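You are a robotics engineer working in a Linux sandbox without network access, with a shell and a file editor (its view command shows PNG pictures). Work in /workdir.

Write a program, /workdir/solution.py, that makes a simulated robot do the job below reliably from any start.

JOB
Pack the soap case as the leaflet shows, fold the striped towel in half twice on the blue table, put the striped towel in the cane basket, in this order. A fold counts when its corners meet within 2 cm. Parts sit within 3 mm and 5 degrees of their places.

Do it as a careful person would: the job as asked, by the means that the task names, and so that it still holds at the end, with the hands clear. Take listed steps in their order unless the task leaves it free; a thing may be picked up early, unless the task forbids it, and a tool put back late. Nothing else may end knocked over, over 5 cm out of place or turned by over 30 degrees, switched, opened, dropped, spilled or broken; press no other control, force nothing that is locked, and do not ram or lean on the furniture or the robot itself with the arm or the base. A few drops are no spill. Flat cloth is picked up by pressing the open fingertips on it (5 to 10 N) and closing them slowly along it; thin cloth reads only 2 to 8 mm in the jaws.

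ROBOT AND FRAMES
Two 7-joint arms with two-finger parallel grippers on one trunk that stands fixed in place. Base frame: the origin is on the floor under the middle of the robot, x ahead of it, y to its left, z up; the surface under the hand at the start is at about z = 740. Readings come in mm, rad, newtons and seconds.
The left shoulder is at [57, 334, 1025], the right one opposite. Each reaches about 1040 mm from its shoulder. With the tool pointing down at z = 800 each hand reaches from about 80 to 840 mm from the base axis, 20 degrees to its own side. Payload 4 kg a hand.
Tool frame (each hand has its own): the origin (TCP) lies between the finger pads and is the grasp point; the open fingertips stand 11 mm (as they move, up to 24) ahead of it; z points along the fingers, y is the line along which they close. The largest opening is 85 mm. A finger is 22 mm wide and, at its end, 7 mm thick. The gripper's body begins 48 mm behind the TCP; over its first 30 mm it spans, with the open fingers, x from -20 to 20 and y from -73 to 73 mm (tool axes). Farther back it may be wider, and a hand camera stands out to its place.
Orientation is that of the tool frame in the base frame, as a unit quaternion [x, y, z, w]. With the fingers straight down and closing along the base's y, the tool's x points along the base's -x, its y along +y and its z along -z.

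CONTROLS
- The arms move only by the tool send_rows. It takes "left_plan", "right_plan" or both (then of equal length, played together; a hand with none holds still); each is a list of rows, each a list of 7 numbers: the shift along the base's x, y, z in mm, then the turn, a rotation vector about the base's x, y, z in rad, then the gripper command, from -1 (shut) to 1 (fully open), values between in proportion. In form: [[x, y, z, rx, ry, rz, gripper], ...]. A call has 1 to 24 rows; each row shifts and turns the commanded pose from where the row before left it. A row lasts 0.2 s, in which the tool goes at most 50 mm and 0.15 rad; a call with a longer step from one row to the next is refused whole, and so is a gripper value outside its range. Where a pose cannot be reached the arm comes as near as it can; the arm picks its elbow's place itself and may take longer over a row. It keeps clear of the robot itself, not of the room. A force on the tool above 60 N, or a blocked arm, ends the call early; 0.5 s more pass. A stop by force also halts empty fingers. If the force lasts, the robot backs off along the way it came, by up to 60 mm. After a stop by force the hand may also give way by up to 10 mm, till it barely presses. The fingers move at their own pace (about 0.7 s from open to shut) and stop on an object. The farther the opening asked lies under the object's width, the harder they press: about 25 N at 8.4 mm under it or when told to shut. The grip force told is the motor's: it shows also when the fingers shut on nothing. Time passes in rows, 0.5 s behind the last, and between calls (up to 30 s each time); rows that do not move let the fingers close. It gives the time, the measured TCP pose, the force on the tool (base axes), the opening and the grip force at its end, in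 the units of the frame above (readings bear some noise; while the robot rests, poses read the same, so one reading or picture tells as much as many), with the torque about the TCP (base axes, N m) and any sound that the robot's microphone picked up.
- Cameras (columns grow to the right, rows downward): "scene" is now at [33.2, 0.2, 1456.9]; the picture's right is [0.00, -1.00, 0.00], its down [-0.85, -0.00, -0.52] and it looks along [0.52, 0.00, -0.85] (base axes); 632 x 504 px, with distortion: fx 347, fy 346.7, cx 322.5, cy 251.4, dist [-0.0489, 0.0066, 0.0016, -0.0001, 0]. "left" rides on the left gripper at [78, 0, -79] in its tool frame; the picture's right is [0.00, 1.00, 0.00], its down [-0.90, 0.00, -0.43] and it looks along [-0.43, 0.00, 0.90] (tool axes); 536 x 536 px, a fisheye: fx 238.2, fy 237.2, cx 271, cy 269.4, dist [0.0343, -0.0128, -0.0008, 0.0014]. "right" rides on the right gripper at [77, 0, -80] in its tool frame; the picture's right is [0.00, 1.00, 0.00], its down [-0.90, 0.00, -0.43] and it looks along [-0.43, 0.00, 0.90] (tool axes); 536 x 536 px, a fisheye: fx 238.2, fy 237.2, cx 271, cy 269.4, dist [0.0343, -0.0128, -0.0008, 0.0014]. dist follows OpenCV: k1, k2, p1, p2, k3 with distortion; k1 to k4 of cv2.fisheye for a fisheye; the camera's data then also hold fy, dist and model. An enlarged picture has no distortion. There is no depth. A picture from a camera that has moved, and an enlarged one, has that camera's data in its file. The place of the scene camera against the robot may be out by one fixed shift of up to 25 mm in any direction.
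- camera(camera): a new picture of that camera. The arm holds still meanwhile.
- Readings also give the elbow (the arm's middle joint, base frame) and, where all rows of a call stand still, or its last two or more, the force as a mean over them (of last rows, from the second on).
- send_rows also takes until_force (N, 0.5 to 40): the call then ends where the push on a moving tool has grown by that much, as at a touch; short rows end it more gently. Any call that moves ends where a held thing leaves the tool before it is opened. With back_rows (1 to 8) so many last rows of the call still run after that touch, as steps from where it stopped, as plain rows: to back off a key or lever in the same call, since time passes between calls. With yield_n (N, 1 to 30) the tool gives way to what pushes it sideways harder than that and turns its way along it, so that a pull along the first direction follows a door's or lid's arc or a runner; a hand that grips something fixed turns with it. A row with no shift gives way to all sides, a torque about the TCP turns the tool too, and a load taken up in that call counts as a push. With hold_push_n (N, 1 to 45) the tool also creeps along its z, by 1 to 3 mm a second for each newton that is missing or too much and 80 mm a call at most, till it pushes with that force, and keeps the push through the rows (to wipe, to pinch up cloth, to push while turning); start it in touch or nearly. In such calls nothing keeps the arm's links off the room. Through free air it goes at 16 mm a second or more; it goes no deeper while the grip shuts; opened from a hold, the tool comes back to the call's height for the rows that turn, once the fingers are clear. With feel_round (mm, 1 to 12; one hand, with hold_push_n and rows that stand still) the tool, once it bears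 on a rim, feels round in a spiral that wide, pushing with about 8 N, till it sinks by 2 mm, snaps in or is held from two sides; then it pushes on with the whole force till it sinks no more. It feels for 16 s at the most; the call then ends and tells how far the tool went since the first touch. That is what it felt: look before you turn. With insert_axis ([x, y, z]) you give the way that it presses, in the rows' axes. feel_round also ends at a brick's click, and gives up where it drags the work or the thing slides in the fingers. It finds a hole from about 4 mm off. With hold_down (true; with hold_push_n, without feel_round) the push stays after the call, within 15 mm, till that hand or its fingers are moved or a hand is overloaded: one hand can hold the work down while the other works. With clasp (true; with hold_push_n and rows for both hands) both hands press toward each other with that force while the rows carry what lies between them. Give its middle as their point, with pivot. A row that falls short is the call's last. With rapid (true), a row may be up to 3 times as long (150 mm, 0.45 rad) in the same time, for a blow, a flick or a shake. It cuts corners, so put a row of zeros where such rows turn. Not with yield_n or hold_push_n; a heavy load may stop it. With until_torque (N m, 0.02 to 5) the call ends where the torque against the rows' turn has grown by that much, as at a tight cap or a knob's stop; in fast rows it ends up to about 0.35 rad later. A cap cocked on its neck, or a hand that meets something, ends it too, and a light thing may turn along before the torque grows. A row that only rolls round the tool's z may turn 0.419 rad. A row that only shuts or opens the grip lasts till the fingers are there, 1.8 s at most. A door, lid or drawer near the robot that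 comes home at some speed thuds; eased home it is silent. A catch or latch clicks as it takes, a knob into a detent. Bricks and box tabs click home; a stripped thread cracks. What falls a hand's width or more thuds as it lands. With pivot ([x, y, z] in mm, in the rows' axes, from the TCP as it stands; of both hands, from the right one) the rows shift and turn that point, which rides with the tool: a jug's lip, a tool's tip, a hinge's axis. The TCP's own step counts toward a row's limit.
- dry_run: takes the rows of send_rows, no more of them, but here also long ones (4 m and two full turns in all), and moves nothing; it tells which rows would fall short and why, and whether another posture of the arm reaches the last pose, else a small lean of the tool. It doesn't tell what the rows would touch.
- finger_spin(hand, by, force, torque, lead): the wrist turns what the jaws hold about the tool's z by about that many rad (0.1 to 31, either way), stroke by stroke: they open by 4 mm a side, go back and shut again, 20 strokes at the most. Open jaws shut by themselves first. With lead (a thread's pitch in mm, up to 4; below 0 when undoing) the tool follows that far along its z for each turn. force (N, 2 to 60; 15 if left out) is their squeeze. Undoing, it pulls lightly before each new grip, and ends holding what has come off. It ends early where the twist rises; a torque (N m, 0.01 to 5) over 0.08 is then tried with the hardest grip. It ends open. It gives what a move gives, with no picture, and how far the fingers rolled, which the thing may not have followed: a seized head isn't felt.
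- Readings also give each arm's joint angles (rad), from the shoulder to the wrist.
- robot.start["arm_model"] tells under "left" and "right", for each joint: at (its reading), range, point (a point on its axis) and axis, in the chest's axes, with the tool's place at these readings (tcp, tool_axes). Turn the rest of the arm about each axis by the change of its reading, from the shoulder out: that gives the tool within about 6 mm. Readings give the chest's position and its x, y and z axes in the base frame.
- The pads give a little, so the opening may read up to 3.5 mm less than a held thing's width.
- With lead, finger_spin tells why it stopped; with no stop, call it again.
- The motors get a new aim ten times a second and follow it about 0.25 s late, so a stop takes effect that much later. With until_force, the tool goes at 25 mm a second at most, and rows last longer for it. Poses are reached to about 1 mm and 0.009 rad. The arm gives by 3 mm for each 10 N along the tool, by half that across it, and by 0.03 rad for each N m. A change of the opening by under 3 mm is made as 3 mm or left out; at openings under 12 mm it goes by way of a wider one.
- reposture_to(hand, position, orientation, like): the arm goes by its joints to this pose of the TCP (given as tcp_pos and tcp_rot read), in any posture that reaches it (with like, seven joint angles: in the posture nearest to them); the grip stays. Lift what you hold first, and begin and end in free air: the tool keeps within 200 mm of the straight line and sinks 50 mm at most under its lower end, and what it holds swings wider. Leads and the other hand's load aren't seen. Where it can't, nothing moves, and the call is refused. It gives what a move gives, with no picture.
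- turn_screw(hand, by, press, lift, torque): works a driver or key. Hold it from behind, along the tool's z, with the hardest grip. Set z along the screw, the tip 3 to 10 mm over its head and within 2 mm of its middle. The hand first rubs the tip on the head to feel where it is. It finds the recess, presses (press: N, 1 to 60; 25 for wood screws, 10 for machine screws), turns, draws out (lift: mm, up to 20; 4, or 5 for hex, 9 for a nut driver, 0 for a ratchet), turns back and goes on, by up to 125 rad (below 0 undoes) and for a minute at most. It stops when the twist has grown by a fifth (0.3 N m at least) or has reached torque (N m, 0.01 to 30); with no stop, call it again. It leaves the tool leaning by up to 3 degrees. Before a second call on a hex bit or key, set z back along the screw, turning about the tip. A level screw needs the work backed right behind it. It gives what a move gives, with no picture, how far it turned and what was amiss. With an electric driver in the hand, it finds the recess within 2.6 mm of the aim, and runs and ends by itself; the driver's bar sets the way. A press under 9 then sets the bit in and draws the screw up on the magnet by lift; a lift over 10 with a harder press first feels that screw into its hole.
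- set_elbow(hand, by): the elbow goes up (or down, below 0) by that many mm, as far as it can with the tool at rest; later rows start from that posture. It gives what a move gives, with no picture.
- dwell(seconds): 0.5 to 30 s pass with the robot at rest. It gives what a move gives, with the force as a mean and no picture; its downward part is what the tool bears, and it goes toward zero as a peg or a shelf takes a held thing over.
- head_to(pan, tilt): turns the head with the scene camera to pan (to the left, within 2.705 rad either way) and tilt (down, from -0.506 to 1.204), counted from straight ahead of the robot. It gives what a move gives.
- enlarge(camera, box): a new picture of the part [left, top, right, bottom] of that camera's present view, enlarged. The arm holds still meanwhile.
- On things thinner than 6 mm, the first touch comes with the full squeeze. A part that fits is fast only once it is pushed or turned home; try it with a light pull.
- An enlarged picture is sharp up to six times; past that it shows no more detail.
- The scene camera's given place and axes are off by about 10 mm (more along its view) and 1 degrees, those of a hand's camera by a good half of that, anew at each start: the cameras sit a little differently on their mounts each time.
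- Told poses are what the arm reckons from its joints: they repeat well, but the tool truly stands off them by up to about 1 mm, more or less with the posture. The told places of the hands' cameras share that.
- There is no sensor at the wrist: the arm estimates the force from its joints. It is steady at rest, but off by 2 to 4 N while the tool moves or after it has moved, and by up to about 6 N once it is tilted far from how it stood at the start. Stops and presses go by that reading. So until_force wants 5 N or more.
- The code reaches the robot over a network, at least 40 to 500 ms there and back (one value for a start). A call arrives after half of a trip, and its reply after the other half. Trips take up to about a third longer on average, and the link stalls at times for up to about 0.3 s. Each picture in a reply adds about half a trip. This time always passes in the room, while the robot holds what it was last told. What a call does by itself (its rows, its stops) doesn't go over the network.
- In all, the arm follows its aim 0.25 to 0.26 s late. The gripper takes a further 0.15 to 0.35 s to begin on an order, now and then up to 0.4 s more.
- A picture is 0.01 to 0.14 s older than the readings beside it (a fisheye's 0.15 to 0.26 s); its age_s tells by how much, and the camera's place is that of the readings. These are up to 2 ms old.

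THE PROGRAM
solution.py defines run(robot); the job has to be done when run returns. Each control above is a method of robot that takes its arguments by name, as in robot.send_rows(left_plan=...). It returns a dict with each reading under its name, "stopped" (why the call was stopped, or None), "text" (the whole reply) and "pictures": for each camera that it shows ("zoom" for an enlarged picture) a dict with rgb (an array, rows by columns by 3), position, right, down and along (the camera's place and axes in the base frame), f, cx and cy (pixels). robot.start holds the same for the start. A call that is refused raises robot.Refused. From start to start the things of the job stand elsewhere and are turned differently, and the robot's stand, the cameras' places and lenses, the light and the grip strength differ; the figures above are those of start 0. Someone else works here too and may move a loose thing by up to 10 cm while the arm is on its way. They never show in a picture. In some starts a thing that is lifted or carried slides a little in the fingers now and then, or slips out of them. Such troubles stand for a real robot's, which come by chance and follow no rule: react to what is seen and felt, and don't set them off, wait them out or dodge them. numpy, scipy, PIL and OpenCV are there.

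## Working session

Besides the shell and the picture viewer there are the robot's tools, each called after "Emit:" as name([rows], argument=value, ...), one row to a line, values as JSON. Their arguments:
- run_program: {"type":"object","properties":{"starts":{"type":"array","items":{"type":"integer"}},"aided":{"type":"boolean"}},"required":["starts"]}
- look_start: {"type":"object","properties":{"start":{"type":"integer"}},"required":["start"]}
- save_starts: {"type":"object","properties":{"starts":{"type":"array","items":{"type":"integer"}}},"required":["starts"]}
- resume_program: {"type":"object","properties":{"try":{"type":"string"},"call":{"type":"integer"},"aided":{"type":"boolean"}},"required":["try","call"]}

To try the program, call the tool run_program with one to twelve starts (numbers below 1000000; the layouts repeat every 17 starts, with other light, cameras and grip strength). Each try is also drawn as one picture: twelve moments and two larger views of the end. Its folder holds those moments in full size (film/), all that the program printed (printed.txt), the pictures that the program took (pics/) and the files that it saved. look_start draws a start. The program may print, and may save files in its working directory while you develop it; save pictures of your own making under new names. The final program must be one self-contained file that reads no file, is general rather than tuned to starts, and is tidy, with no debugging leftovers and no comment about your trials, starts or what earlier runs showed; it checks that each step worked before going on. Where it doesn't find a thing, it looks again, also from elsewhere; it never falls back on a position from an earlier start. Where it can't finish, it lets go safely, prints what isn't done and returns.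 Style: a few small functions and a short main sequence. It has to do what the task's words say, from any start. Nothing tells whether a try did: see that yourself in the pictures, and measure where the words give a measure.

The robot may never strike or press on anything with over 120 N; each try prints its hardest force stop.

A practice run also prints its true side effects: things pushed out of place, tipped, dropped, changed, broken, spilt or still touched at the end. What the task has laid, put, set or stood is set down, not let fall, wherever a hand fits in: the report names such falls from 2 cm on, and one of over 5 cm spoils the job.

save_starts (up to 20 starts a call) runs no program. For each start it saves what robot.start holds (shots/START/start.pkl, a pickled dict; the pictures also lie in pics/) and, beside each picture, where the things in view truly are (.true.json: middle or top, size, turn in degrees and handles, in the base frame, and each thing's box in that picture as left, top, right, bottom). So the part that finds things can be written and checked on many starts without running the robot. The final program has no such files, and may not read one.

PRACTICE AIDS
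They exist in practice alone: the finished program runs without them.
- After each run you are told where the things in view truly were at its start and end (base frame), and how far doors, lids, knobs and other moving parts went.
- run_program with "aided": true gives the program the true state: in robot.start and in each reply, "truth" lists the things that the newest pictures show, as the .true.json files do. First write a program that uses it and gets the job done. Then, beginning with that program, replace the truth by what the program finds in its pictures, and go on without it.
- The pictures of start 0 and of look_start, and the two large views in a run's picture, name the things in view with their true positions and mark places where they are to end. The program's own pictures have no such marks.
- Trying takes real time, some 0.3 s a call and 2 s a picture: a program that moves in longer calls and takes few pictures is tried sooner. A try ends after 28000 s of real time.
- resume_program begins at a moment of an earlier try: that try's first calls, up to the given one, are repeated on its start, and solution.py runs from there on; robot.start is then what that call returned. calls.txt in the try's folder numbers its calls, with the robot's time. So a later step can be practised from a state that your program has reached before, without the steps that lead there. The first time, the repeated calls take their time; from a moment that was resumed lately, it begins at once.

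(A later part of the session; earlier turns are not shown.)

```bash
cd /workdir && cat src/a_head.py src/b_vision.py src/c_motion.py
```

```text
"""Pack the soap case, fold the striped towel twice and put it in the cane basket.

Lengths are mm and angles rad, in the robot's base frame. A pose is a 4x4 matrix.
"""
import re
from collections import namedtuple
from itertools import product

import cv2
import numpy as np
from scipy.ndimage import gaussian_filter1d
from scipy.optimize import least_squares
from scipy.spatial.transform import Rotation

TABLE = 740.0
X, Y, Z = np.eye(3)


class Trouble(Exception):
    """A step did not work."""


# ---------------------------------------------------------------- geometry

def turn(vector):
    return Rotation.from_rotvec(vector).as_matrix()


def pose(position=(0, 0, 0), rotation=np.eye(3)):
    matrix = np.eye(4)
    matrix[:3, :3], matrix[:3, 3] = rotation, position
    return matrix


def at(point, height=0.0):
    """The point that lies this high over the table, above the given one."""
    return np.array([point[0], point[1], TABLE + height])


def standing(point, yaw, height=0.0):
    return pose(at(point, height), turn(Z * yaw))


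def apply(frame, points):
    return np.asarray(points, float) @ frame[:3, :3].T + frame[:3, 3]


def nudge(frame, step):
    """Shift and turn a frame by six numbers given in its own axes."""
    return frame @ pose(step[:3], turn(step[3:]))


def heading(vector):
    return np.arctan2(vector[1], vector[0])


def flat(vector):
    return np.array([vector[0], vector[1], 0.0]) / np.hypot(vector[0], vector[1])


def wrap(angle, period=2 * np.pi):
    return (angle + period / 2) % period - period / 2


def apart(a, b):
    """Horizontal distance of two poses."""
    return np.linalg.norm(a[:2, 3] - b[:2, 3])


def outline(length, width, height, radius=0.0):
    """Points round a level rectangle whose corners are rounded off."""
    points = []
    for quarter, (a, b) in enumerate(((1, 1), (-1, 1), (-1, -1), (1, -1))):
        for angle in (quarter + np.linspace(0, 1, 9 if radius else 1)) * np.pi / 2:
            points.append((a * (length / 2 - radius) + radius * np.cos(angle),
                           b * (width / 2 - radius) + radius * np.sin(angle), height))
    return points


def solid(length, width, radius, *levels):
    """A convex body from its outline at several (height, inset) levels."""
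    return [point for height, inset in levels
            for point in outline(length - 2 * inset, width - 2 * inset, height, max(radius - inset, 0))]


# ---------------------------------------------------------------- the things

# A part's frame lies in the middle of its underside, with x along its length. top is the height at which its footprint
# shows, span its width between the jaws and tips how high above its underside the fingers end.
Part = namedtuple('Part', 'name colour length width top span tips hull')
SOAP = solid(33, 52, 4, (0, 4), (1.2, 1.2), (4, 0), (30, 0), (32.8, 1.2), (34, 4))
CASE = Part('soap case', 'copper', 175, 79, 28, 0, 0, solid(175, 79, 0, (0, 0), (20.5, 0), (32, 3.5)))
LID = Part('lid', 'copper', 175, 79, 30, 79, 8, solid(175, 79, 0, (0, 0), (30, 0), (35, 6)))
STRAINER = Part('strainer', 'grey', 161, 65, 6, 4, 14, solid(161, 65, 0, (6, 0)))
LAUREL = Part('laurel soap', 'green', 33, 52, 28, 52, 23.5, SOAP)
ROSE = Part('rose soap', 'pink', 33, 52, 28, 52, 23.5, SOAP)
PUMICE = Part('pumice stone', 'grey', 40, 40, 26, 40, 16, solid(40, 40, 20, (0, 3), (8, 0), (26, 0), (34, 3.3)))
HENNA = Part('henna pot', 'gold', 30, 30, 33, 30, 17, solid(30, 30, 15, (0, 2.3), (2, 1.3), (27, 0), (32, 0), (35, 2)))
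TOWEL = Part('towel', 'cloth', 283, 401, 1, 0, 0, solid(283, 401, 0, (1, 0)))
STRIP = Part('towel folded once', 'cloth', 142, 408, 3, 0, 0, solid(142, 408, 0, (3, 0)))
PACKET = Part('towel folded twice', 'cloth', 200, 143, 6, 0, 0, solid(200, 143, 0, (6, 0)))
BASKET = Part('basket', 'cane', 290, 216, 38, 0, 0, solid(290, 216, 12, (38, 0)))
HOLES = np.array([(side * (11 + 9.8 * i), 11.16 * j, 6) for side in (1, -1) for i in range(7) for j in range(-2, 3)])

# The leaflet: each part, in order, with its place in the case.
LEAFLET = ((STRAINER, (0, 0, 4)), (LAUREL, (-61.5, 0, 10)), (ROSE, (-22, 0, 10)), (PUMICE, (25, 0, 10)),
           (HENNA, (63.3, 0, 10)), (LID, (0, 0, 22)))
RIM = 32

# Warmth and greenness (see chroma) of each material, counted from those of the table top.
COLOURS = {'table': (0, 0), 'grey': (.48, -.02), 'copper': (1.2, -.08), 'green': (.82, .2), 'pink': (.68, -.22),
           'gold': (1.34, .22), 'teal': (-.7, .3), 'red': (1.2, -.42), 'bleached': (.42, -.14)}
CANE, CREAM = (.9, .05), .5
COLOUR_SPREAD = (.2, .08)


# ---------------------------------------------------------------- seeing

Cloth = namedtuple('Cloth', 'frame size edges')


def chroma(rgb):
    """Warmth and greenness of each pixel; neither depends on how brightly it is lit."""
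    r, g, b = np.moveaxis(np.log(np.maximum(rgb, 0) + 8), -1, 0)
    return np.stack([r - b, g - (r + b) / 2], -1)


class View:
    """A picture with its camera. mount corrects the told place of the camera, table is the table's colour in it."""

    def __init__(self, picture, mount=np.zeros(6), table=None):
        self.rgb = np.asarray(picture['rgb'], np.float32)
        u, _, vt = np.linalg.svd(np.array([picture['right'], picture['down'], picture['along']]).T)
        self.told = pose(picture['position'], u @ vt)
        self.frame = nudge(self.told, mount)
        self.focal = np.array([picture['f'], picture.get('fy', picture['f'])])
        self.centre = np.array([picture['cx'], picture['cy']])
        self.fisheye = picture.get('model') == 'fisheye'
        self.dist = np.array(picture.get('dist', [0] * 5), float)
        self.white = max(190, .96 * np.percentile(self.rgb[..., 0], 99.5))
        self.table = self.table_colour() if table is None else table

    def table_colour(self):
        colours = chroma(cv2.blur(self.rgb, (5, 5)))[self.rgb.min(-1) > 30]
        warmth = colours[:, 0]
        return np.median(colours[warmth < np.percentile(warmth, 3) + .12], 0)

    def project(self, points, frame=None):
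        frame = self.frame if frame is None else frame
        x, y, z = np.moveaxis((np.asarray(points, float) - frame[:3, 3]) @ frame[:3, :3], -1, 0)
        if self.fisheye:
            radius = np.maximum(np.hypot(x, y), 1e-9)
            angle = np.arctan2(radius, z)
            scale = angle * np.polyval([*self.dist[::-1], 1], angle ** 2) / radius
            return np.stack([x * scale, y * scale], -1) * self.focal + self.centre
        x, y = x / np.maximum(z, 1), y / np.maximum(z, 1)
        k1, k2, p1, p2, k3 = self.dist
        r2 = np.minimum(x * x + y * y, 3)
        scale = np.polyval([k3, k2, k1, 1], r2)
        return np.stack([x * scale + 2 * p1 * x * y + p2 * (r2 + 2 * x * x),
                         y * scale + p1 * (r2 + 2 * y * y) + 2 * p2 * x * y], -1) * self.focal + self.centre

    def sample(self, points):
        """The picture's colours at a 2-d array of points; black where they are out of view."""
        pixels = self.project(points).astype(np.float32)
        return cv2.remap(self.rgb, pixels[..., 0], pixels[..., 1], cv2.INTER_CUBIC)

    def share(self, rgb):
        """For each material, how surely each pixel shows it."""
        colours = chroma(rgb) - self.table
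        fits = {name: np.exp(-(((colours - c) / COLOUR_SPREAD) ** 2).sum(-1) / 2) for name, c in COLOURS.items()}
        fits['pink'] += 2 * fits.pop('bleached') * (rgb[..., 0] > 215)
        fits['gold'] += fits.pop('teal')
        total = sum(fits.values()) + .02
        fits['glare'] = total * (rgb[..., :2].min(-1) > 190)
        fits['cloth'] = (fits['grey'] + fits['pink'] + fits['red']) * (rgb[..., 0] > 60)
        fits['cane'] = total * np.exp(-(((colours - CANE) / COLOUR_SPREAD) ** 2).sum(-1) / 2)
        return {name: (fit / total * (rgb.max(-1) > 18)).astype(np.float32) for name, fit in fits.items()}

    def contrast(self, rgb):
        """Zero on the table, in shade or not, and above zero on everything that lies on it."""
        return abs((rgb[..., 0] + 8) * np.exp(-self.table[0]) - (rgb[..., 2] + 8))

    def cast(self, points, height=0.0):
        """Where the rays through these points meet a level plane."""
        rays = np.asarray(points) - self.frame[:3, 3]
        return self.frame[:3, 3] + rays * ((TABLE + height - self.frame[2, 3]) / rays[..., 2:])


def grid(frame, half_x, half_y, step):
    """Points in a frame's xy plane; rows run along its x."""
    x, y = np.meshgrid(np.arange(-half_x, half_x + 1e-6, step), np.arange(-half_y, half_y + 1e-6, step), indexing='ij')
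    return apply(frame, np.stack([x, y, 0 * x], -1))


def silhouette(view, hull, frame):
    """Points of a convex model that form its outline in the view, and the outline's outward directions on the table."""
    hull = np.array(hull, float)
    shadow = view.cast(apply(frame, hull))
    order = cv2.convexHull(np.float32(shadow[:, :2]), returnPoints=False).ravel()
    corners, sides = hull[order], np.roll(shadow[order], -1, 0) - shadow[order]
    lengths = np.linalg.norm(sides, axis=1)
    places = np.interp((np.arange(160) + .5) / 160 * lengths.sum(), np.r_[0, lengths.cumsum()], np.arange(len(order) + 1))
    side = places.astype(int)
    points = corners[side] + (places - side)[:, None] * (np.roll(corners, -1, 0) - corners)[side]
    return points, np.cross(sides[side] / lengths[side, None], Z)


def spot(view, part, around, reach):
    """The pose within reach of a point where the part's outline suits the colours best, or None."""
    step = 2 if part.width < 100 else 4
    half = step * int((np.hypot(part.length, part.width) / 2 + 32) / step)
    points = grid(standing(around, 0, part.top), reach + half, reach + half, step)
    share = view.share(view.sample(points))
    own = share[part.colour]
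    if part in (CASE, LID, STRAINER, HENNA):
        own = np.maximum(own, share['glare'] * np.clip(cv2.blur(own, (17, 17)) * 20, 0, 1))
    extra = 0 * own
    if part.colour == 'copper':
        knob = np.clip(cv2.blur(share['gold'], (21, 21)) * 7, 0, 1)
        extra = (knob - 1 if part is LID else -knob) * .6
        own = own + share['gold']
    best = (.75, None)
    for yaw in np.arange(0, np.pi, np.pi / 30) if part.length != part.width else [0]:
        edge, normals = (a[::4] for a in silhouette(view, part.hull, standing(around, yaw)))
        edge = view.cast(apply(standing(around, yaw), edge), part.top)
        outside = (grid(standing(around, 0), half, half, step) @ normals.T - (edge * normals).sum(1)).max(-1)
        inner = (outside < -1) & (outside > (-8 if part is CASE else -99))
        ring = (outside > 2) & (outside < 12)
        inner, ring = (np.float32(m / m.sum()) for m in (inner, ring))
        score = cv2.filter2D(own, -1, inner - ring / 2) + cv2.filter2D(share['table'], -1, (ring - inner) / 2) + extra
        score[np.abs(points[..., :2] - around[:2]).max(-1) > reach] = 0
        index = np.unravel_index(score.argmax(), score.shape)
        if score[index] > best[0]:
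            best = score[index], standing(points[index], wrap(yaw, np.pi))
    spot.score = best[0]; best[1] is None or margin('spot ' + part.name, best[0])  # dev
    return best[1]


def peak(curves):
    """Place and height of each row's maximum, between samples."""
    rows, index = np.arange(len(curves)), curves[:, 1:-1].argmax(1) + 1
    a, b, c = (curves[rows, index + k] for k in (-1, 0, 1))
    return index + np.clip((a - c) / np.minimum(2 * (a - 2 * b + c), -1e-9), -1, 1), b


def varied(frame, free, values):
    step = np.zeros(6)
    step[list(free)] = values
    return nudge(frame, step)


def trace(view, part, frame, free=(0, 1, 5), searches=(8, 4, 2, 1.5), shown=None, on_table=True):
    """Fit the part's outline to the picture's edges. Gives the pose and the share of the outline that was met.

    free lists the steps of nudge() that may change; shown picks the model points that nothing hides."""
    free = [k for k in free if k != 5 or part.length != part.width]
    scale = np.array([1 if k < 3 else .02 for k in free])
    for search in searches:
        points, normals = silhouette(view, part.hull, frame)
        if shown:
            points, normals = points[shown(points)], normals[shown(points)]
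        start = view.cast(apply(frame, points))
        offsets = np.arange(-search - 1, search + 1.01, .25)
        colours = cv2.GaussianBlur(view.sample(start[:, None] + normals[:, None] * offsets[:, None]), (9, 1), 2)
        edges = -np.gradient(view.contrast(colours), axis=1) if on_table else np.linalg.norm(np.gradient(colours, axis=1), axis=2)
        index, strength = peak(edges)
        found, usual = offsets[0] + index * .25, max(np.median(strength), .3)
        weight = np.clip(strength / usual, 0, 1) * (abs(found) < search + .5)

        def moved(x):
            return ((view.cast(apply(varied(frame, free, x), points)) - start) * normals).sum(1)

        if search > 5:
            shifts = np.zeros((len(offsets[::4]) ** 2, len(free) + 1))
            shifts[:, :2] = grid(np.eye(4), search + 1, search + 1, 1).reshape(-1, 3)[:, :2]
            slopes = np.array([moved(unit) for unit in np.eye(len(free))])
            columns = np.clip((shifts[:, :-1] @ slopes - offsets[0]) / .25 + .5, 0, len(offsets) - 1).astype(int)
            best = shifts[np.tanh(edges[np.arange(len(points)), columns] / usual).sum(1).argmax(), :-1]
        else:
            best = least_squares(lambda x: np.r_[(moved(x) - found) * weight, x / scale * .05], 0 * scale,
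                                 loss='cauchy', f_scale=search / 4, x_scale=scale).x
        met, frame = np.mean((abs(moved(best) - found) < 1) & (weight > .3)), varied(frame, free, best)
    return frame, met


def by_colour(view, part, place):
    """The pose near this one at which the part's colour fills its outline best."""
    shifts, fits = grid(np.eye(4), 10, 10, 1).reshape(-1, 1, 3), []
    for yaw in np.linspace(-.3, .3, 7):
        frame = place @ pose(rotation=turn(Z * yaw))
        points, normals = (a[::4] for a in silhouette(view, part.hull, frame))
        shares = [view.share(view.sample(apply(frame, points) + shifts + normals * out))[part.colour] for out in range(-3, 4)]
        score = (sum(shares[:3]) - sum(shares[4:])).mean(1)
        fits.append((score.max(), pose(shifts[score.argmax(), 0]) @ frame))
    return max(fits, key=lambda fit: fit[0])[1]


def by_circles(view, part, place):
    """The pose near this one at which both edges round the top of a round part show best."""
    shifts, score = grid(np.eye(4), 10, 10, .5).reshape(-1, 1, 3), 0
    spokes = np.array([turn(Z * angle) @ X for angle in np.arange(96) * np.pi / 48])
    for radius, _, height in part.hull[-72::36]:
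        inner, outer = (view.sample(apply(place, shifts + spokes * (radius + out) + Z * height)) for out in (-.7, .7))
        steps = gaussian_filter1d(np.log((inner.clip(0) + 8) / (outer.clip(0) + 8)), 3, axis=1, mode='wrap')
        score = score + np.sqrt(np.linalg.norm(steps, axis=2)).mean(1)
    return place @ pose(shifts[score.argmax(), 0])


def find_holes(view, frame, search=4.0):
    """Model points and pixels of the strainer's holes that show near where this pose has them."""
    offsets = grid(np.eye(4), 7, 7, .5)
    model, pixels = [], []
    for hole in HOLES:
        patch = np.log(np.maximum(view.sample(apply(frame, hole + offsets)).mean(-1), 0) + 8)
        dark = cv2.GaussianBlur(patch, (0, 0), 4) - cv2.GaussianBlur(patch, (0, 0), 2)
        i, j = np.unravel_index(np.where(abs(offsets).max(-1) <= search, dark, -1).argmax(), dark.shape)
        (u, v), _ = peak(np.array([dark[i - 1:i + 2, j], dark[i, j - 1:j + 2]]))
        if dark[i, j] > .04 and abs(offsets[i, j]).max() < search:
            model.append(hole)
            pixels.append(view.project(apply(frame, hole + offsets[i, j] + [(u - 1) / 2, (v - 1) / 2, 0])))
    return np.array(model).reshape(-1, 3), np.array(pixels).reshape(-1, 2)


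def fit_holes(view, frame, free=(0, 1, 2, 3, 4, 5)):
    """The strainer's pose from its holes, with the holes that agree; None if too few do."""
    for search in (4.5, 2.5):
        model, pixels = find_holes(view, frame, search)
        if len(model) < 18:
            return None

        fit = least_squares(lambda x: (view.project(apply(varied(frame, free, x), model)) - pixels).ravel(),
                            np.zeros(len(free)), loss='cauchy', f_scale=search / 5, x_scale='jac')
        frame, good = varied(frame, free, fit.x), np.linalg.norm(fit.fun.reshape(-1, 2), axis=1) < 1
    return (frame, model[good], pixels[good]) if good.sum() >= 18 else None


def fit_mount(sightings):
    """How the camera truly sits on its hand, from (view, pose, holes, pixels) of the resting strainer."""
    first = sightings[0][1]
    yaw = heading(first[:, 0])

    def misfit(x):
        errors = []
        for view, frame, model, pixels in sightings:
            same_way = standing(x[6:8], x[8] + np.pi * (frame[:3, 0] @ first[:3, 0] < 0))
            errors.append(view.project(apply(same_way, model), nudge(view.told, x[:6])) - pixels)
        return np.concatenate(errors).ravel()

    fit = least_squares(misfit, np.r_[np.zeros(6), first[:2, 3], yaw], x_scale='jac')
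    fit_mount.x = fit.x  # dev
    return fit.x[:6], np.sqrt(np.mean(fit.fun ** 2))



def cloth_edge(view, point, way, search=25):
    """Where cloth gives way to table on the line that runs outward through this point; None if not near it."""
    offsets = np.arange(-search - 4, search + 4.1, .5)
    rgb = view.sample(point + offsets[:, None] * way + np.arange(-6, 7, 2)[:, None, None] * np.cross(Z, way))
    has_colour = (rgb.max(-1) > 20) & (rgb[..., 0] < view.white)
    warmth = np.where(has_colour, np.minimum(chroma(rgb)[..., 0] - view.table[0], CREAM), CREAM).mean(0)
    slope = -np.gradient(cv2.GaussianBlur(warmth[None], (13, 1), 2), axis=1)
    index = peak(slope[:, 8:-8])[0][0] + 8
    inside, outside = warmth[int(index) - 7], warmth[int(index) + 7]
    margin('edge step', inside - outside); margin('edge inside', inside)  # dev
    return point + way * (offsets[0] + index / 2) if inside - outside > .15 and inside > CREAM / 2 else None


def fit_cloth(view, shape, frame):
    """Fit a slightly skew rectangle to the cloth's edges near its corners. None if too few of them show."""
    halves = np.array([shape.length, shape.width]) / 2
    for search in (30, 16):
        edges = []
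        for axis, side, end, back in product((0, 1), (1, -1), (1, -1), (18, 36)):
            local = np.r_[np.where(np.arange(2) == axis, side * halves, end * (halves - back)), shape.top]
            edges.append((axis, side, cloth_edge(view, apply(frame, local), side * frame[:3, axis], search)))
        edges = [edge for edge in edges if edge[2] is not None]
        if len(edges) < 12:
            return None

        def misfit(x):
            inverse = np.array([[1, 0, 0], [x[5], 1, 0]]) @ np.linalg.inv(varied(frame, (0, 1, 5), x[:3]))[:3]
            return [side * inverse[axis] @ [*point, 1] - x[3 + axis] for axis, side, point in edges]

        x = least_squares(misfit, np.r_[0, 0, 0, halves, 0], loss='soft_l1', f_scale=2, x_scale='jac').x
        frame, halves = varied(frame, (0, 1, 5), x[:3]), x[3:5]
    return Cloth(frame, 2 * halves, edges)


def unmoved(view, cloth, search):
    """Whether the cloth's edges, as far as they show, are still within this search of where they were measured."""
    axes = [axis for axis, side, point in cloth.edges
            if cloth_edge(view, point, side * cloth.frame[:3, axis], search) is not None]
    min(axes.count(0), axes.count(1)) < len(cloth.edges) / 5 and log('   unmoved', axes.count(0), axes.count(1))  # dev
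    return min(axes.count(0), axes.count(1)) >= 2


def stripe_near(view, point, way):
    """The middle of the thin red stripe that crosses the line through this point along way, or None."""
    offsets = np.arange(-20, 20, .5)
    points = point + offsets[:, None] * way + np.arange(-2, 3)[:, None, None] * np.cross(Z, way)
    redness = -chroma(view.sample(points))[..., 1].mean(0, keepdims=True)
    index, height = peak(cv2.GaussianBlur(redness, (13, 1), 2) - np.median(redness))
    margin('stripe', height[0])  # dev
    return point + way * (offsets[0] + index[0] / 2) if height[0] > .028 else None

# ---------------------------------------------------------------- moving

LEFT, RIGHT = HANDS = ('left', 'right')
SIDE = {LEFT: 1, RIGHT: -1}
SHOULDER = {hand: np.array([57, 334 * SIDE[hand], 1025]) for hand in HANDS}
CAMERA = np.array([78.0, 0, -79])
EASY_JOINTS = [-.36, .37, -.6, 1.62, .22, 1.21, 1.29]
CLEAR = 75  # nothing that lies on the table reaches this high


def down(yaw):
    """Fingers straight down. At yaw 0 the hand's camera is on the robot's side of the hand."""
    return turn(Z * yaw) @ np.diag([-1.0, 1, -1])


def lean(direction, angle):
    """The turn that makes downward fingers point a little along a horizontal direction."""
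    return turn(np.cross(direction, Z) * angle)


def tips_ahead(opening):
    return np.sqrt(57.15 ** 2 - (opening / 2 - 4.9) ** 2) - 32


def hand_yaw(hand, frame):
    """The yaw as in down(), counted through the range that this wrist can roll."""
    return SIDE[hand] * ((SIDE[hand] * heading(-frame[:3, 0]) + .3) % (2 * np.pi) - .3)


def raised(frame, height):
    return pose(Z * height) @ frame


def in_reach(hand, frame):
    """The same place, with the fingers leaning outward as far as the arm needs to get there."""
    shoulder, point = SHOULDER[hand], frame[:3, 3]
    for angle in np.arange(0, .8, .01):
        rotation = lean(flat(point - shoulder), angle) @ frame[:3, :3]
        if np.linalg.norm(point - 310 * rotation[:, 2] - shoulder) < 719:
            break
    return pose(point, rotation)


class Rig:
    """The robot with its latest readings."""

    def __init__(self, robot):
        self.robot, self.state = robot, robot.start
        self.asked = {hand: 85.0 for hand in HANDS}
        self.mount = {name: np.zeros(6) for name in (LEFT, RIGHT, 'scene')}
        self.table = {}

    def tool(self, hand):
        return pose(self.state[hand + '_tcp_pos'], Rotation.from_quat(self.state[hand + '_tcp_rot']).as_matrix())

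    def opening(self, hand):
        return self.state[hand + '_opening']

    def look(self, camera=LEFT):
        picture = self.robot.camera(camera=camera)['pictures'][camera]
        view = View(picture, self.mount[camera], self.table.get(camera))
        self.table[camera] = view.table
        keep(self, camera, picture)  # dev
        return view

    def closer(self, view, points):
        """An enlarged picture of these points of the left hand's present view."""
        pixels = view.project(points)
        middle, half = (pixels.min(0) + pixels.max(0)) / 2, np.ptp(pixels, axis=0).max() / 2 + 8
        box = np.clip(np.r_[middle - half, middle + half], 0, len(view.rgb) - 1)
        picture = self.robot.enlarge(camera=LEFT, box=[int(x) for x in box])['pictures']['zoom']
        keep(self, 'zoom', picture)  # dev
        return View(picture, self.mount[LEFT], view.table)

    def row(self, hand, shift=(0, 0, 0), spin=(0, 0, 0)):
        return [float(x) for x in (*shift, *spin, np.clip(self.asked[hand] / 42.5 - 1, -1, 1))]

    def play(self, plans, **options):
        """Send the rows of one or both hands. Gives the reason if they were stopped."""
        for first in range(0, len(next(iter(plans.values()))), 24):
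            rows = {hand + '_plan': plan[first:first + 24] for hand, plan in plans.items()}
            self.state = self.robot.send_rows(**rows, **options)
            if self.state['stopped']:
                'changed by as much' in self.state['stopped'] or log('    stop', self.state['stopped'][:70])  # dev
                return self.state['stopped']
        return None

    def plan(self, paths, step, settle):
        """Rows that take each hand through its list of poses, all hands in time with each other."""
        plans = {hand: [] for hand in paths}
        now = {hand: self.tool(hand) for hand in paths}
        for goals in zip(*paths.values()):
            legs = {}
            for hand, goal in zip(paths, goals):
                roll = hand_yaw(hand, goal) - hand_yaw(hand, now[hand])
                tilt = Rotation.from_matrix(goal[:3, :3] @ (turn(Z * roll) @ now[hand][:3, :3]).T).as_rotvec()
                legs[hand] = goal[:3, 3] - now[hand][:3, 3], roll, tilt
                now[hand] = goal
            count = int(max(1 + max(np.linalg.norm(shift) / step, np.hypot(roll, np.linalg.norm(tilt)) / .14)
                            for shift, roll, tilt in legs.values()))
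            for hand, (shift, roll, tilt) in legs.items():
                turns = [turn(turn(Z * roll * (s - 1)) @ tilt * s) @ turn(Z * roll * s) for s in np.linspace(0, 1, count + 1)]
                plans[hand] += [self.row(hand, shift / count, Rotation.from_matrix(b @ a.T).as_rotvec())
                                for a, b in zip(turns, turns[1:])]
        return {hand: rows + [self.row(hand)] * settle for hand, rows in plans.items()}

    def move(self, paths, step=45, settle=1):
        """Follow the paths through free air and make sure that the hands arrive."""
        for _ in range(2):
            stop = self.play(self.plan(paths, step, settle))
            paths = {hand: path[-1:] for hand, path in paths.items()}
            if stop and 'left the tool' not in stop:
                break
            if not stop and all(np.linalg.norm((self.tool(hand) - goal)[:3, 3]) < 15 for hand, (goal,) in paths.items()):
                return
            stop or why(self, paths)  # dev
        raise Trouble(f'the {" or the ".join(paths)} hand did not get to its place')

    def go(self, hand, *path, **options):
        self.move({hand: [in_reach(hand, frame) for frame in path]}, **options)

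    def feel(self, hand, goal, step=5, force=7):
        """Go slowly toward a pose till something is touched. Gives the height that was still missing."""
        self.play(self.plan({hand: [goal]}, step, 0), until_force=force)
        return self.tool(hand)[2, 3] - goal[2, 3]

    def jaws(self, opening, *hands, rows=3):
        self.asked.update({hand: opening for hand in hands})
        self.play({hand: [self.row(hand)] * rows for hand in hands})

    def rise(self, hand, height=CLEAR + 30, step=30):
        """Go straight up till the tool point is this high above the table."""
        tool = self.tool(hand)
        if tool[2, 3] < TABLE + height - 1:
            self.go(hand, raised(tool, TABLE + height - tool[2, 3]), step=step, settle=0)

    def ready(self, hand, point):
        """Bring an arm, by its joints, into the posture that leaves its wrist the widest roll."""
        self.state = self.robot.reposture_to(
            hand=hand, position=list(point), like=EASY_JOINTS,
            orientation=Rotation.from_matrix(down(SIDE[hand] * np.pi / 2)).as_quat().tolist())


def camera_over(point, height, yaw):
    """The tool pose that puts the hand's camera this high above a point of the table."""
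    return pose(at(point, height) - down(yaw) @ CAMERA, down(yaw))
```

```bash
cd /workdir && cat src/d_case.py
```

```text
# ---------------------------------------------------------------- the soap case

SURVEY_POINTS = ((580, 300), (560, 450), (500, 150), (680, 330))
ASIDE = ((0, 0, 0), (0, 0, 0), (-45, 30, 10), (20, -55, 10), (-45, -45, 30), (30, 55, 30), (0, 0, 0))  # out of a lamp's glare


def above(frame):
    return camera_over(frame[:3, 3], 210, np.pi / 2)


def measure(view, part, around, reach):
    """The pose of a part that stands within reach of a point, or None."""
    frame = spot(view, part, around, reach)
    if frame is None:
        return None
    frame, met = trace(view, part, frame)
    margin('measure ' + part.name, met)  # dev
    if part is STRAINER and strainer_holes(view, frame):
        return (fit_holes(view, frame, (0, 1, 5)) or [frame])[0]
    return frame if met > .5 else None


def strainer_holes(view, frame):
    """The best fit of the strainer's holes, though a camera that is not yet calibrated may misjudge its distance."""
    fits = []
    for nearer in (0, .07, -.07):
        start = trace(view, STRAINER, pose((view.frame - frame)[:3, 3] * nearer) @ frame)[0]
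        fits.append(fit_holes(view, trace(view, STRAINER, start, range(6), (5, 3, 1.5))[0]))
        if fits[-1] and len(fits[-1][1]) > .9 * len(HOLES):
            break
    return max(filter(None, fits), key=lambda fit: len(fit[1]), default=None)


def survey(rig, known, needed):
    """Look over the parts from high up, from one place after another till the needed one shows."""
    rig.rise(LEFT)
    for point in SURVEY_POINTS:
        rig.go(LEFT, camera_over(point, 390, np.pi / 2), settle=2)
        view = rig.look()
        seen = {part.name: spot(view, part, at(view.frame[:3, 3]), 300) for part in (CASE, *(part for part, _ in LEAFLET))}
        known.update({name: frame for name, frame in seen.items() if frame is not None})
        if seen[needed.name] is not None:
            return
    raise Trouble(f'the {needed.name} is not to be seen')


def locate(rig, known, part, vantage):
    """Measure a part from the tool pose that vantage gives for it, following it if it is no longer where it was."""
    for aside in ASIDE:
        if part.name not in known:
            survey(rig, known, part)
        before = known.pop(part.name)
        rig.go(LEFT, pose(aside) @ vantage(before), settle=2)
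        view = rig.look()
        frame = measure(view, part, before[:3, 3], 30)
        if frame is None:
            frame = measure(view, part, before[:3, 3], 130)
        if frame is not None:
            known[part.name] = frame
            if apart(frame, before) < 20 and abs(wrap(heading(frame[:, 0]) - heading(before[:, 0]), np.pi)) < .25:
                return frame, view
    raise Trouble(f'the {part.name} could not be measured')


def calibrate(rig, known):
    """Find how the left camera sits on its hand by looking at the strainer's holes from three sides."""
    for _ in range(4):
        sightings = []
        for yaw, shift, height in ((1.6, (40, -30, 0), 200), (4.4, (0, 0, 0), 175), (3.0, (-10, 50, 0), 220)):
            frame, view = locate(rig, known, STRAINER, lambda f: camera_over(f[:3, 3] + shift, height, yaw))
            holes = strainer_holes(view, frame)
            sightings += [(view, *holes)] if holes else []
        if len(sightings) == 3:
            mount, error = fit_mount(sightings)
            margin('mount', error)  # dev
            if error < .45:
                rig.mount[LEFT] = mount
                known.clear()
                return
    raise Trouble("the hand's camera could not be calibrated")


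def room_for_fingers(known, part, yaw):
    """The least gap between the open fingers round a part and the other parts."""
    centre = known[part.name][:3, 3]
    tips = [centre + turn(Z * yaw) @ (x, side * (part.span / 2 + 14), 0) for x in (-11, 11) for side in (1, -1)]
    gaps = [25]
    for other in (CASE, *(p for p, _ in LEAFLET)):
        if other is not part and other.name in known:
            local = abs(apply(np.linalg.inv(known[other.name]), tips))
            gaps.append(np.maximum(local[:, 0] - other.length / 2, local[:, 1] - other.width / 2).min())
    return min(gaps)


def grasp_pose(known, part, frame):
    """Where the tool takes a part. Far out it leans, which keeps the camera off the leaflet."""
    if part.length == part.width:
        yaws = np.arange(.4, 3, .2)
    else:
        across = heading(frame[:, 0]) + np.pi / 2 * (part is STRAINER)
        yaws = [yaw for yaw in across % np.pi + np.array([0, np.pi]) if .2 < yaw < 5.6]
    far = frame[0, 3] > 680
    liked = np.pi if part is STRAINER else 1.0 if far else 1.8
    yaw = min(yaws, key=lambda a: abs(a - liked) - room_for_fingers({**known, part.name: frame}, part, a) / 5)
    pitch = .25 * (far and np.cos(yaw) < -.6 and part is not LID)
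    rotation = in_reach(LEFT, pose(at(frame[:3, 3], 45), lean(down(yaw)[:, 0], pitch) @ down(yaw)))[:3, :3]
    tips = frame[:3, 3] + Z * (part.tips + 11 * abs(rotation[2, 0]))
    return pose(tips - rotation[:, 2] * tips_ahead(part.span), rotation)


def holds(rig, part):
    return max(part.span - 5, .7) < rig.opening(LEFT) < part.span + 3


def squared(held, part):
    """The pose in the hand once the jaws have centred the part and squared it to their pads."""
    up = held[:3, 2] * (1, 0, 1) / np.hypot(held[0, 2], held[2, 2])
    axes = (Y, np.cross(up, Y), up) if part is STRAINER else (np.cross(-Y, up), -Y, up)
    return pose(held[:3, 3] * (1, 0, 1), np.array(axes).T)


def grip(rig, part, frame, grasp):
    """Come down round a part and shut the jaws. Gives its pose in the tool's frame."""
    rig.asked[LEFT] = min(85, max(part.span + 13, 30))
    rig.go(LEFT, raised(grasp, CLEAR - part.tips), raised(grasp, 44 - part.tips), step=35, settle=0)
    if rig.feel(LEFT, grasp) > 3:
        raise Trouble(f'the fingers met something on the way to the {part.name}')
    rig.jaws(0, LEFT, rows=4)
    log('   grip', rig.opening(LEFT), rig.state['left_grip_force'], (rig.tool(LEFT) - grasp)[:3, 3].round(1))  # dev
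    if not holds(rig, part):
        raise Trouble(f'the {part.name} is not in the jaws')
    return squared(np.linalg.inv(rig.tool(LEFT)) @ frame, part)


def let_go(rig):
    rig.jaws(np.clip(rig.opening(LEFT) + 8, 20, 85), LEFT)
    rig.rise(LEFT, CLEAR + 45)


def seen_in_hand(rig, view, part, held):
    """The part's pose in the hand as the picture shows it, for it may have slid."""
    def shown(points):
        return points[:, 0] > 25 if part is LID else (abs(points[:, 0]) > 11) | (points[:, 2] < part.tips - 10)

    tool = rig.tool(LEFT)
    if not holds(rig, part):
        raise Trouble(f'the {part.name} has slipped out')
    if part is STRAINER:
        holes = fit_holes(view, tool @ held)
        seen, met = (holes[0], 1) if holes else (None, 0)
    else:
        seen, met = trace(view, part, tool @ held, (0,), shown=shown, on_table=False)
    inhand(rig, part, tool @ held, tool @ held if seen is None else seen, met)  # dev
    margin('inhand ' + part.name, met)  # dev
    if met < .3:
        raise Trouble(f'the {part.name} lies askew in the jaws')
    return np.linalg.inv(tool) @ seen


def case_axes(frame):
    """The case's frame with x toward the robot's right, as on the leaflet."""
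    return frame if frame[1, 0] < 0 else frame @ pose(rotation=turn(Z * np.pi))


def by_holes(view, case):
    """The case's pose made finer by the holes of the strainer in it, if enough of them show."""
    holes = fit_holes(view, raised(case, 4), (0, 1, 5))
    return raised(holes[0], -4) if holes and apart(holes[0], case) < 2 else case


def find_case(rig, known, vantage, filled):
    """The case's pose and the picture it came from."""
    before = known.get(CASE.name)  # dev
    case, view = locate(rig, known, CASE, vantage)
    if filled:
        case = by_holes(view, case)
    else:
        case = trace(rig.closer(view, apply(case, CASE.hull)), CASE, case, searches=(1.5, 1))[0]
    known[CASE.name] = case_axes(case)
    note(rig, 'case', CASE, case, before)  # dev
    return known[CASE.name], view


def tool_for(place, held):
    """The tool pose that puts a held part in its place; of the two ways round, the one that suits the wrist."""
    ways = [place @ pose(rotation=turn(Z * half)) @ np.linalg.inv(held) for half in (0, np.pi)]
    return min(ways, key=lambda tool: abs(hand_yaw(LEFT, tool) - 2.4))


def aim(rig, known, part, held):
    """Bring the held part near the case and look at both. Gives the case's pose and the pose in the hand."""
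    def vantage(case):
        rotation = tool_for(case, held)[:3, :3]
        shift, height = (5, 180) if part is LID else (-15, 210)
        return pose(at(case[:3, 3] + flat(rotation[:, 0]) * shift, height) - rotation @ CAMERA, rotation)

    if part is not LID:
        case, view = find_case(rig, known, vantage, part is not STRAINER)
        return case, seen_in_hand(rig, view, part, held)
    case = known[CASE.name]
    rig.go(LEFT, vantage(case), settle=2)
    view, side = rig.look(), rig.tool(LEFT)[:3, 0] @ case[:3, 0]
    seen, met = trace(view, CASE, case, shown=lambda points: points[:, 0] * side > 30)
    log('   case under lid', (seen - case)[:2, 3].round(1), round(met, 2))  # dev
    margin('under lid met', met); margin('under lid apart', apart(seen, case))  # dev
    if met < .6 or apart(seen, case) > 2:
        raise Trouble('the soap case has moved')
    return case, seen_in_hand(rig, view, part, held)


def close_case(rig, place, held):
    """Hook one corner of the held lid over the case's rim, push the case into line with it and lower the rest."""
    near = np.sign(place[:3, :2].T @ (SHOULDER[LEFT] - place[:3, 3]))

    def lid(outward, height, tilt):
        step = np.r_[near * outward, height, -near[1] * tilt / 38, near[0] * tilt / 85, 0]
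        return tool_for(nudge(place, step), held)

    rig.rise(LEFT, lid(0, 14, 0)[2, 3] - TABLE)
    rig.go(LEFT, lid(2.6, CLEAR - 22, 0), lid(2.6, 26, 4), step=30, settle=0)
    rig.feel(LEFT, lid(2.6, 4, 4), step=3)
    rim = 10 + (rig.tool(LEFT) - lid(2.6, 10, 4))[2, 3]
    log('   rim %.1f' % rim, (rig.tool(LEFT) - lid(2.6, 10, 4))[:2, 3].round(1), sound(rig))  # dev
    margin('rim', rim)  # dev
    if not holds(rig, LID) or not 6 < rim < 17:
        raise Trouble("the lid does not meet the case's rim")
    path = [lid(2.6, rim + 2, 4), lid(-2.5, rim + 2, 4), lid(-3.5, rim - 3, 1.8), lid(-4, rim - 7, 0)]
    rig.play(rig.plan({LEFT: path}, 1.5, 0), until_force=15)
    rig.feel(LEFT, lid(-4, rim - 18, 0), step=1.5, force=10)
    log('   sunk %.1f' % (rig.tool(LEFT) - lid(-4, rim, 0))[2, 3], (rig.tool(LEFT) - lid(-4, rim, 0))[:2, 3].round(1))  # dev
    margin('sunk', (rig.tool(LEFT) - lid(-4, rim, 0))[2, 3])  # dev
    if not -14 < (rig.tool(LEFT) - lid(-4, rim, 0))[2, 3] < -7.5:
        raise Trouble('the lid does not go over the rim')
    return pose(place[:3, :2] @ near * -3.5)


def insert(rig, part, place, held):
    """Lower the held part into its place, trying a little to each side if it meets the rim."""
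    goal, depth = tool_for(place, held), TABLE + RIM - place[2, 3]
    rig.go(LEFT, raised(goal, depth + CLEAR - RIM), raised(goal, depth + 18), step=30, settle=0)
    for shift in ((0, 0), (1, 0), (-1, 0), (0, 1), (0, -1), (1, 1), (-1, -1), (1, -1), (-1, 1)):
        target = pose(place[:3, :2] @ shift * .8) @ goal
        rig.go(LEFT, raised(target, depth + 4), step=10, settle=0)
        missing = rig.feel(LEFT, raised(target, -1), step=3) - 1
        log('   down', shift, 'missing %.1f' % missing, (rig.tool(LEFT) - target)[:2, 3].round(1), sound(rig))  # dev
        if not holds(rig, part):
            return
        if missing < depth / 2:
            rig.feel(LEFT, raised(target, -8), step=1.5, force=6)
            return
    raise Trouble(f'the {part.name} does not go in')


def put_back(rig, part, grasp):
    """Set what the hand may still hold down where it was taken."""
    if holds(rig, part):
        rig.rise(LEFT, grasp[2, 3] - TABLE + CLEAR)
        rig.go(LEFT, raised(grasp, CLEAR), raised(grasp, 20), step=30, settle=0)
        rig.feel(LEFT, raised(grasp, -3))
    let_go(rig)


def carry_in(rig, known, part, where):
    """Take a part from the table and set it in its place in the case."""
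    rig.asked[LEFT] = min(85, max(part.span + 13, 30))
    frame, _ = locate(rig, known, part, lambda f: raised(grasp_pose(known, part, f), CLEAR + 5 - part.tips))
    note(rig, 'pick', part, frame)  # dev
    grasp = grasp_pose(known, part, frame)
    try:
        held = grip(rig, part, frame, grasp)
        rig.go(LEFT, raised(grasp, 12), raised(grasp, CLEAR), step=20, settle=0)
        case, held = aim(rig, known, part, held)
        if part is LID:
            known[CASE.name] = close_case(rig, case @ pose(where), held) @ case
        else:
            insert(rig, part, case @ pose(where), held)
    except Trouble:
        put_back(rig, part, grasp)
        raise
    let_go(rig)


def found_in_case(view, part, case, where):
    """The pose of a part that stands at or near its place in the case, or None."""
    place = case @ pose(where)
    if part is STRAINER:
        return (fit_holes(view, place) or [None])[0]
    holes = find_holes(view, raised(case, 4), 1.5)[0]
    log('   holes under', np.sum(np.linalg.norm((holes - where)[:, :2], axis=1) < 16))  # dev
    if np.sum(np.linalg.norm((holes - where)[:, :2], axis=1) < 16) > 5:
        return None
    if part.length == part.width:
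        frame = by_circles(view, part, place)
        met = trace(view, part, frame, searches=(1,), on_table=False)[1]
    else:
        frame, met = trace(view, part, by_colour(view, part, place), searches=(1.5, 1), on_table=False)
    share = view.share(view.sample(grid(raised(frame, part.top), 9, 9, 2)))
    own = np.maximum(share[part.colour], share['glare']).mean()
    log('   top', round(met, 2), round(own, 2)); found_in_case.q = met, own  # dev
    margin('incase ' + part.name, met + own)  # dev
    return frame if met + own > 1.2 else None


def lid_on_case(view, place):
    """The lid's place and its pose, or None. If it lies level at the right height, it has centred the case under it."""
    frame, met = max((trace(view, LID, nudge(place, (0, 0, height, 0, pitch, 0)), (0, 1, 2, 4, 5), (5, 3, 1.5))
                      for height, pitch in ((0, 0), (5, .06), (5, -.06), (10, 0))), key=lambda fit: fit[1])
    log('   lid', (np.linalg.inv(place) @ frame)[:3, 3].round(1), 'pitch %.1f met %.2f' % (np.degrees(frame[2, 0]), met))  # dev
    margin('lid met', met); margin('lid z', frame[2, 3] - place[2, 3]); margin('lid pitch', abs(frame[2, 0]))  # dev
    if met < .6:
        return place, None
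    return frame if -4 < frame[2, 3] - place[2, 3] < 2.8 and abs(frame[2, 0]) < .03 else place, frame


def inspect(rig, known, part, where):
    """Look straight down on the part's place. Gives that place and the part's pose, or None if it is not there."""
    for _ in range(3):
        before = known[CASE.name]
        rig.go(LEFT, camera_over(apply(before, where), 190, hand_yaw(LEFT, rig.tool(LEFT))), settle=2)
        view = rig.look()
        if part is LID:
            return lid_on_case(view, before @ pose(where))
        case, met = trace(view, CASE, before, searches=(3, 1.5))
        log('   case met', round(met, 2), round(apart(case, before), 1))  # dev
        margin('case met', met)  # dev
        if met > .55 and apart(case, before) < 2.5:
            known[CASE.name] = case = by_holes(view, case)
            note(rig, 'case', CASE, case, before)  # dev
            return case @ pose(where), found_in_case(view, part, case, where)
        find_case(rig, known, above, part is not STRAINER)
    raise Trouble('the soap case does not stay in its place')


def misplaced(place, frame):
    """How far a part is from its place, as a share of what is allowed."""
    offset = np.linalg.inv(place) @ frame
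    return max(np.linalg.norm(offset[:3, 3]) / 3, np.linalg.norm(Rotation.from_matrix(offset[:3, :3]).as_rotvec()) / .087)


def adjust(rig, part, frame, place):
    """Take a part that stands a little off in the case, with the fingertips above the rim, and set it right."""
    part = part._replace(tips=24) if part.span > 10 and part is not LID else part
    upright = pose(rotation=down(np.pi / 2 * (part is STRAINER))) @ pose(-Z * (part.tips + tips_ahead(part.span)))
    grasp = tool_for(frame, np.linalg.inv(upright))
    held = grip(rig, part, frame, grasp)
    if part is LID:
        close_case(rig, place, held)
    else:
        rig.go(LEFT, raised(grasp, 4), raised(tool_for(place, held), 4), step=4)
        rig.feel(LEFT, raised(tool_for(place, held), -3), step=1.5, force=6)
    let_go(rig)


def pack(rig, known, part, where):
    """Get one part into its place, looking each time how it has come to stand."""
    place = frame = None
    for attempt in range(6):
        try:
            if frame is None:
                carry_in(rig, known, part, where)
            else:
                adjust(rig, part, frame, place)
        except Trouble as trouble:
            print(f'Trying again: {trouble}.')
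            log('TROUBLE', trouble)  # dev
            let_go(rig)
            find_case(rig, known, above, part is not STRAINER)
        place, frame = inspect(rig, known, part, where)
        report(rig, part, place, frame); frame is None or margin('misplaced ' + part.name, misplaced(place, frame))  # dev
        if frame is not None and misplaced(place, frame) < .5 + .08 * attempt:
            known.pop(part.name, None)
            return
    raise Trouble(f'the {part.name} is not in its place')


def pack_case(rig):
    known = {}
    calibrate(rig, known)
    survey(rig, known, CASE)
    for part, where in LEAFLET:
        pack(rig, known, part, where)
```

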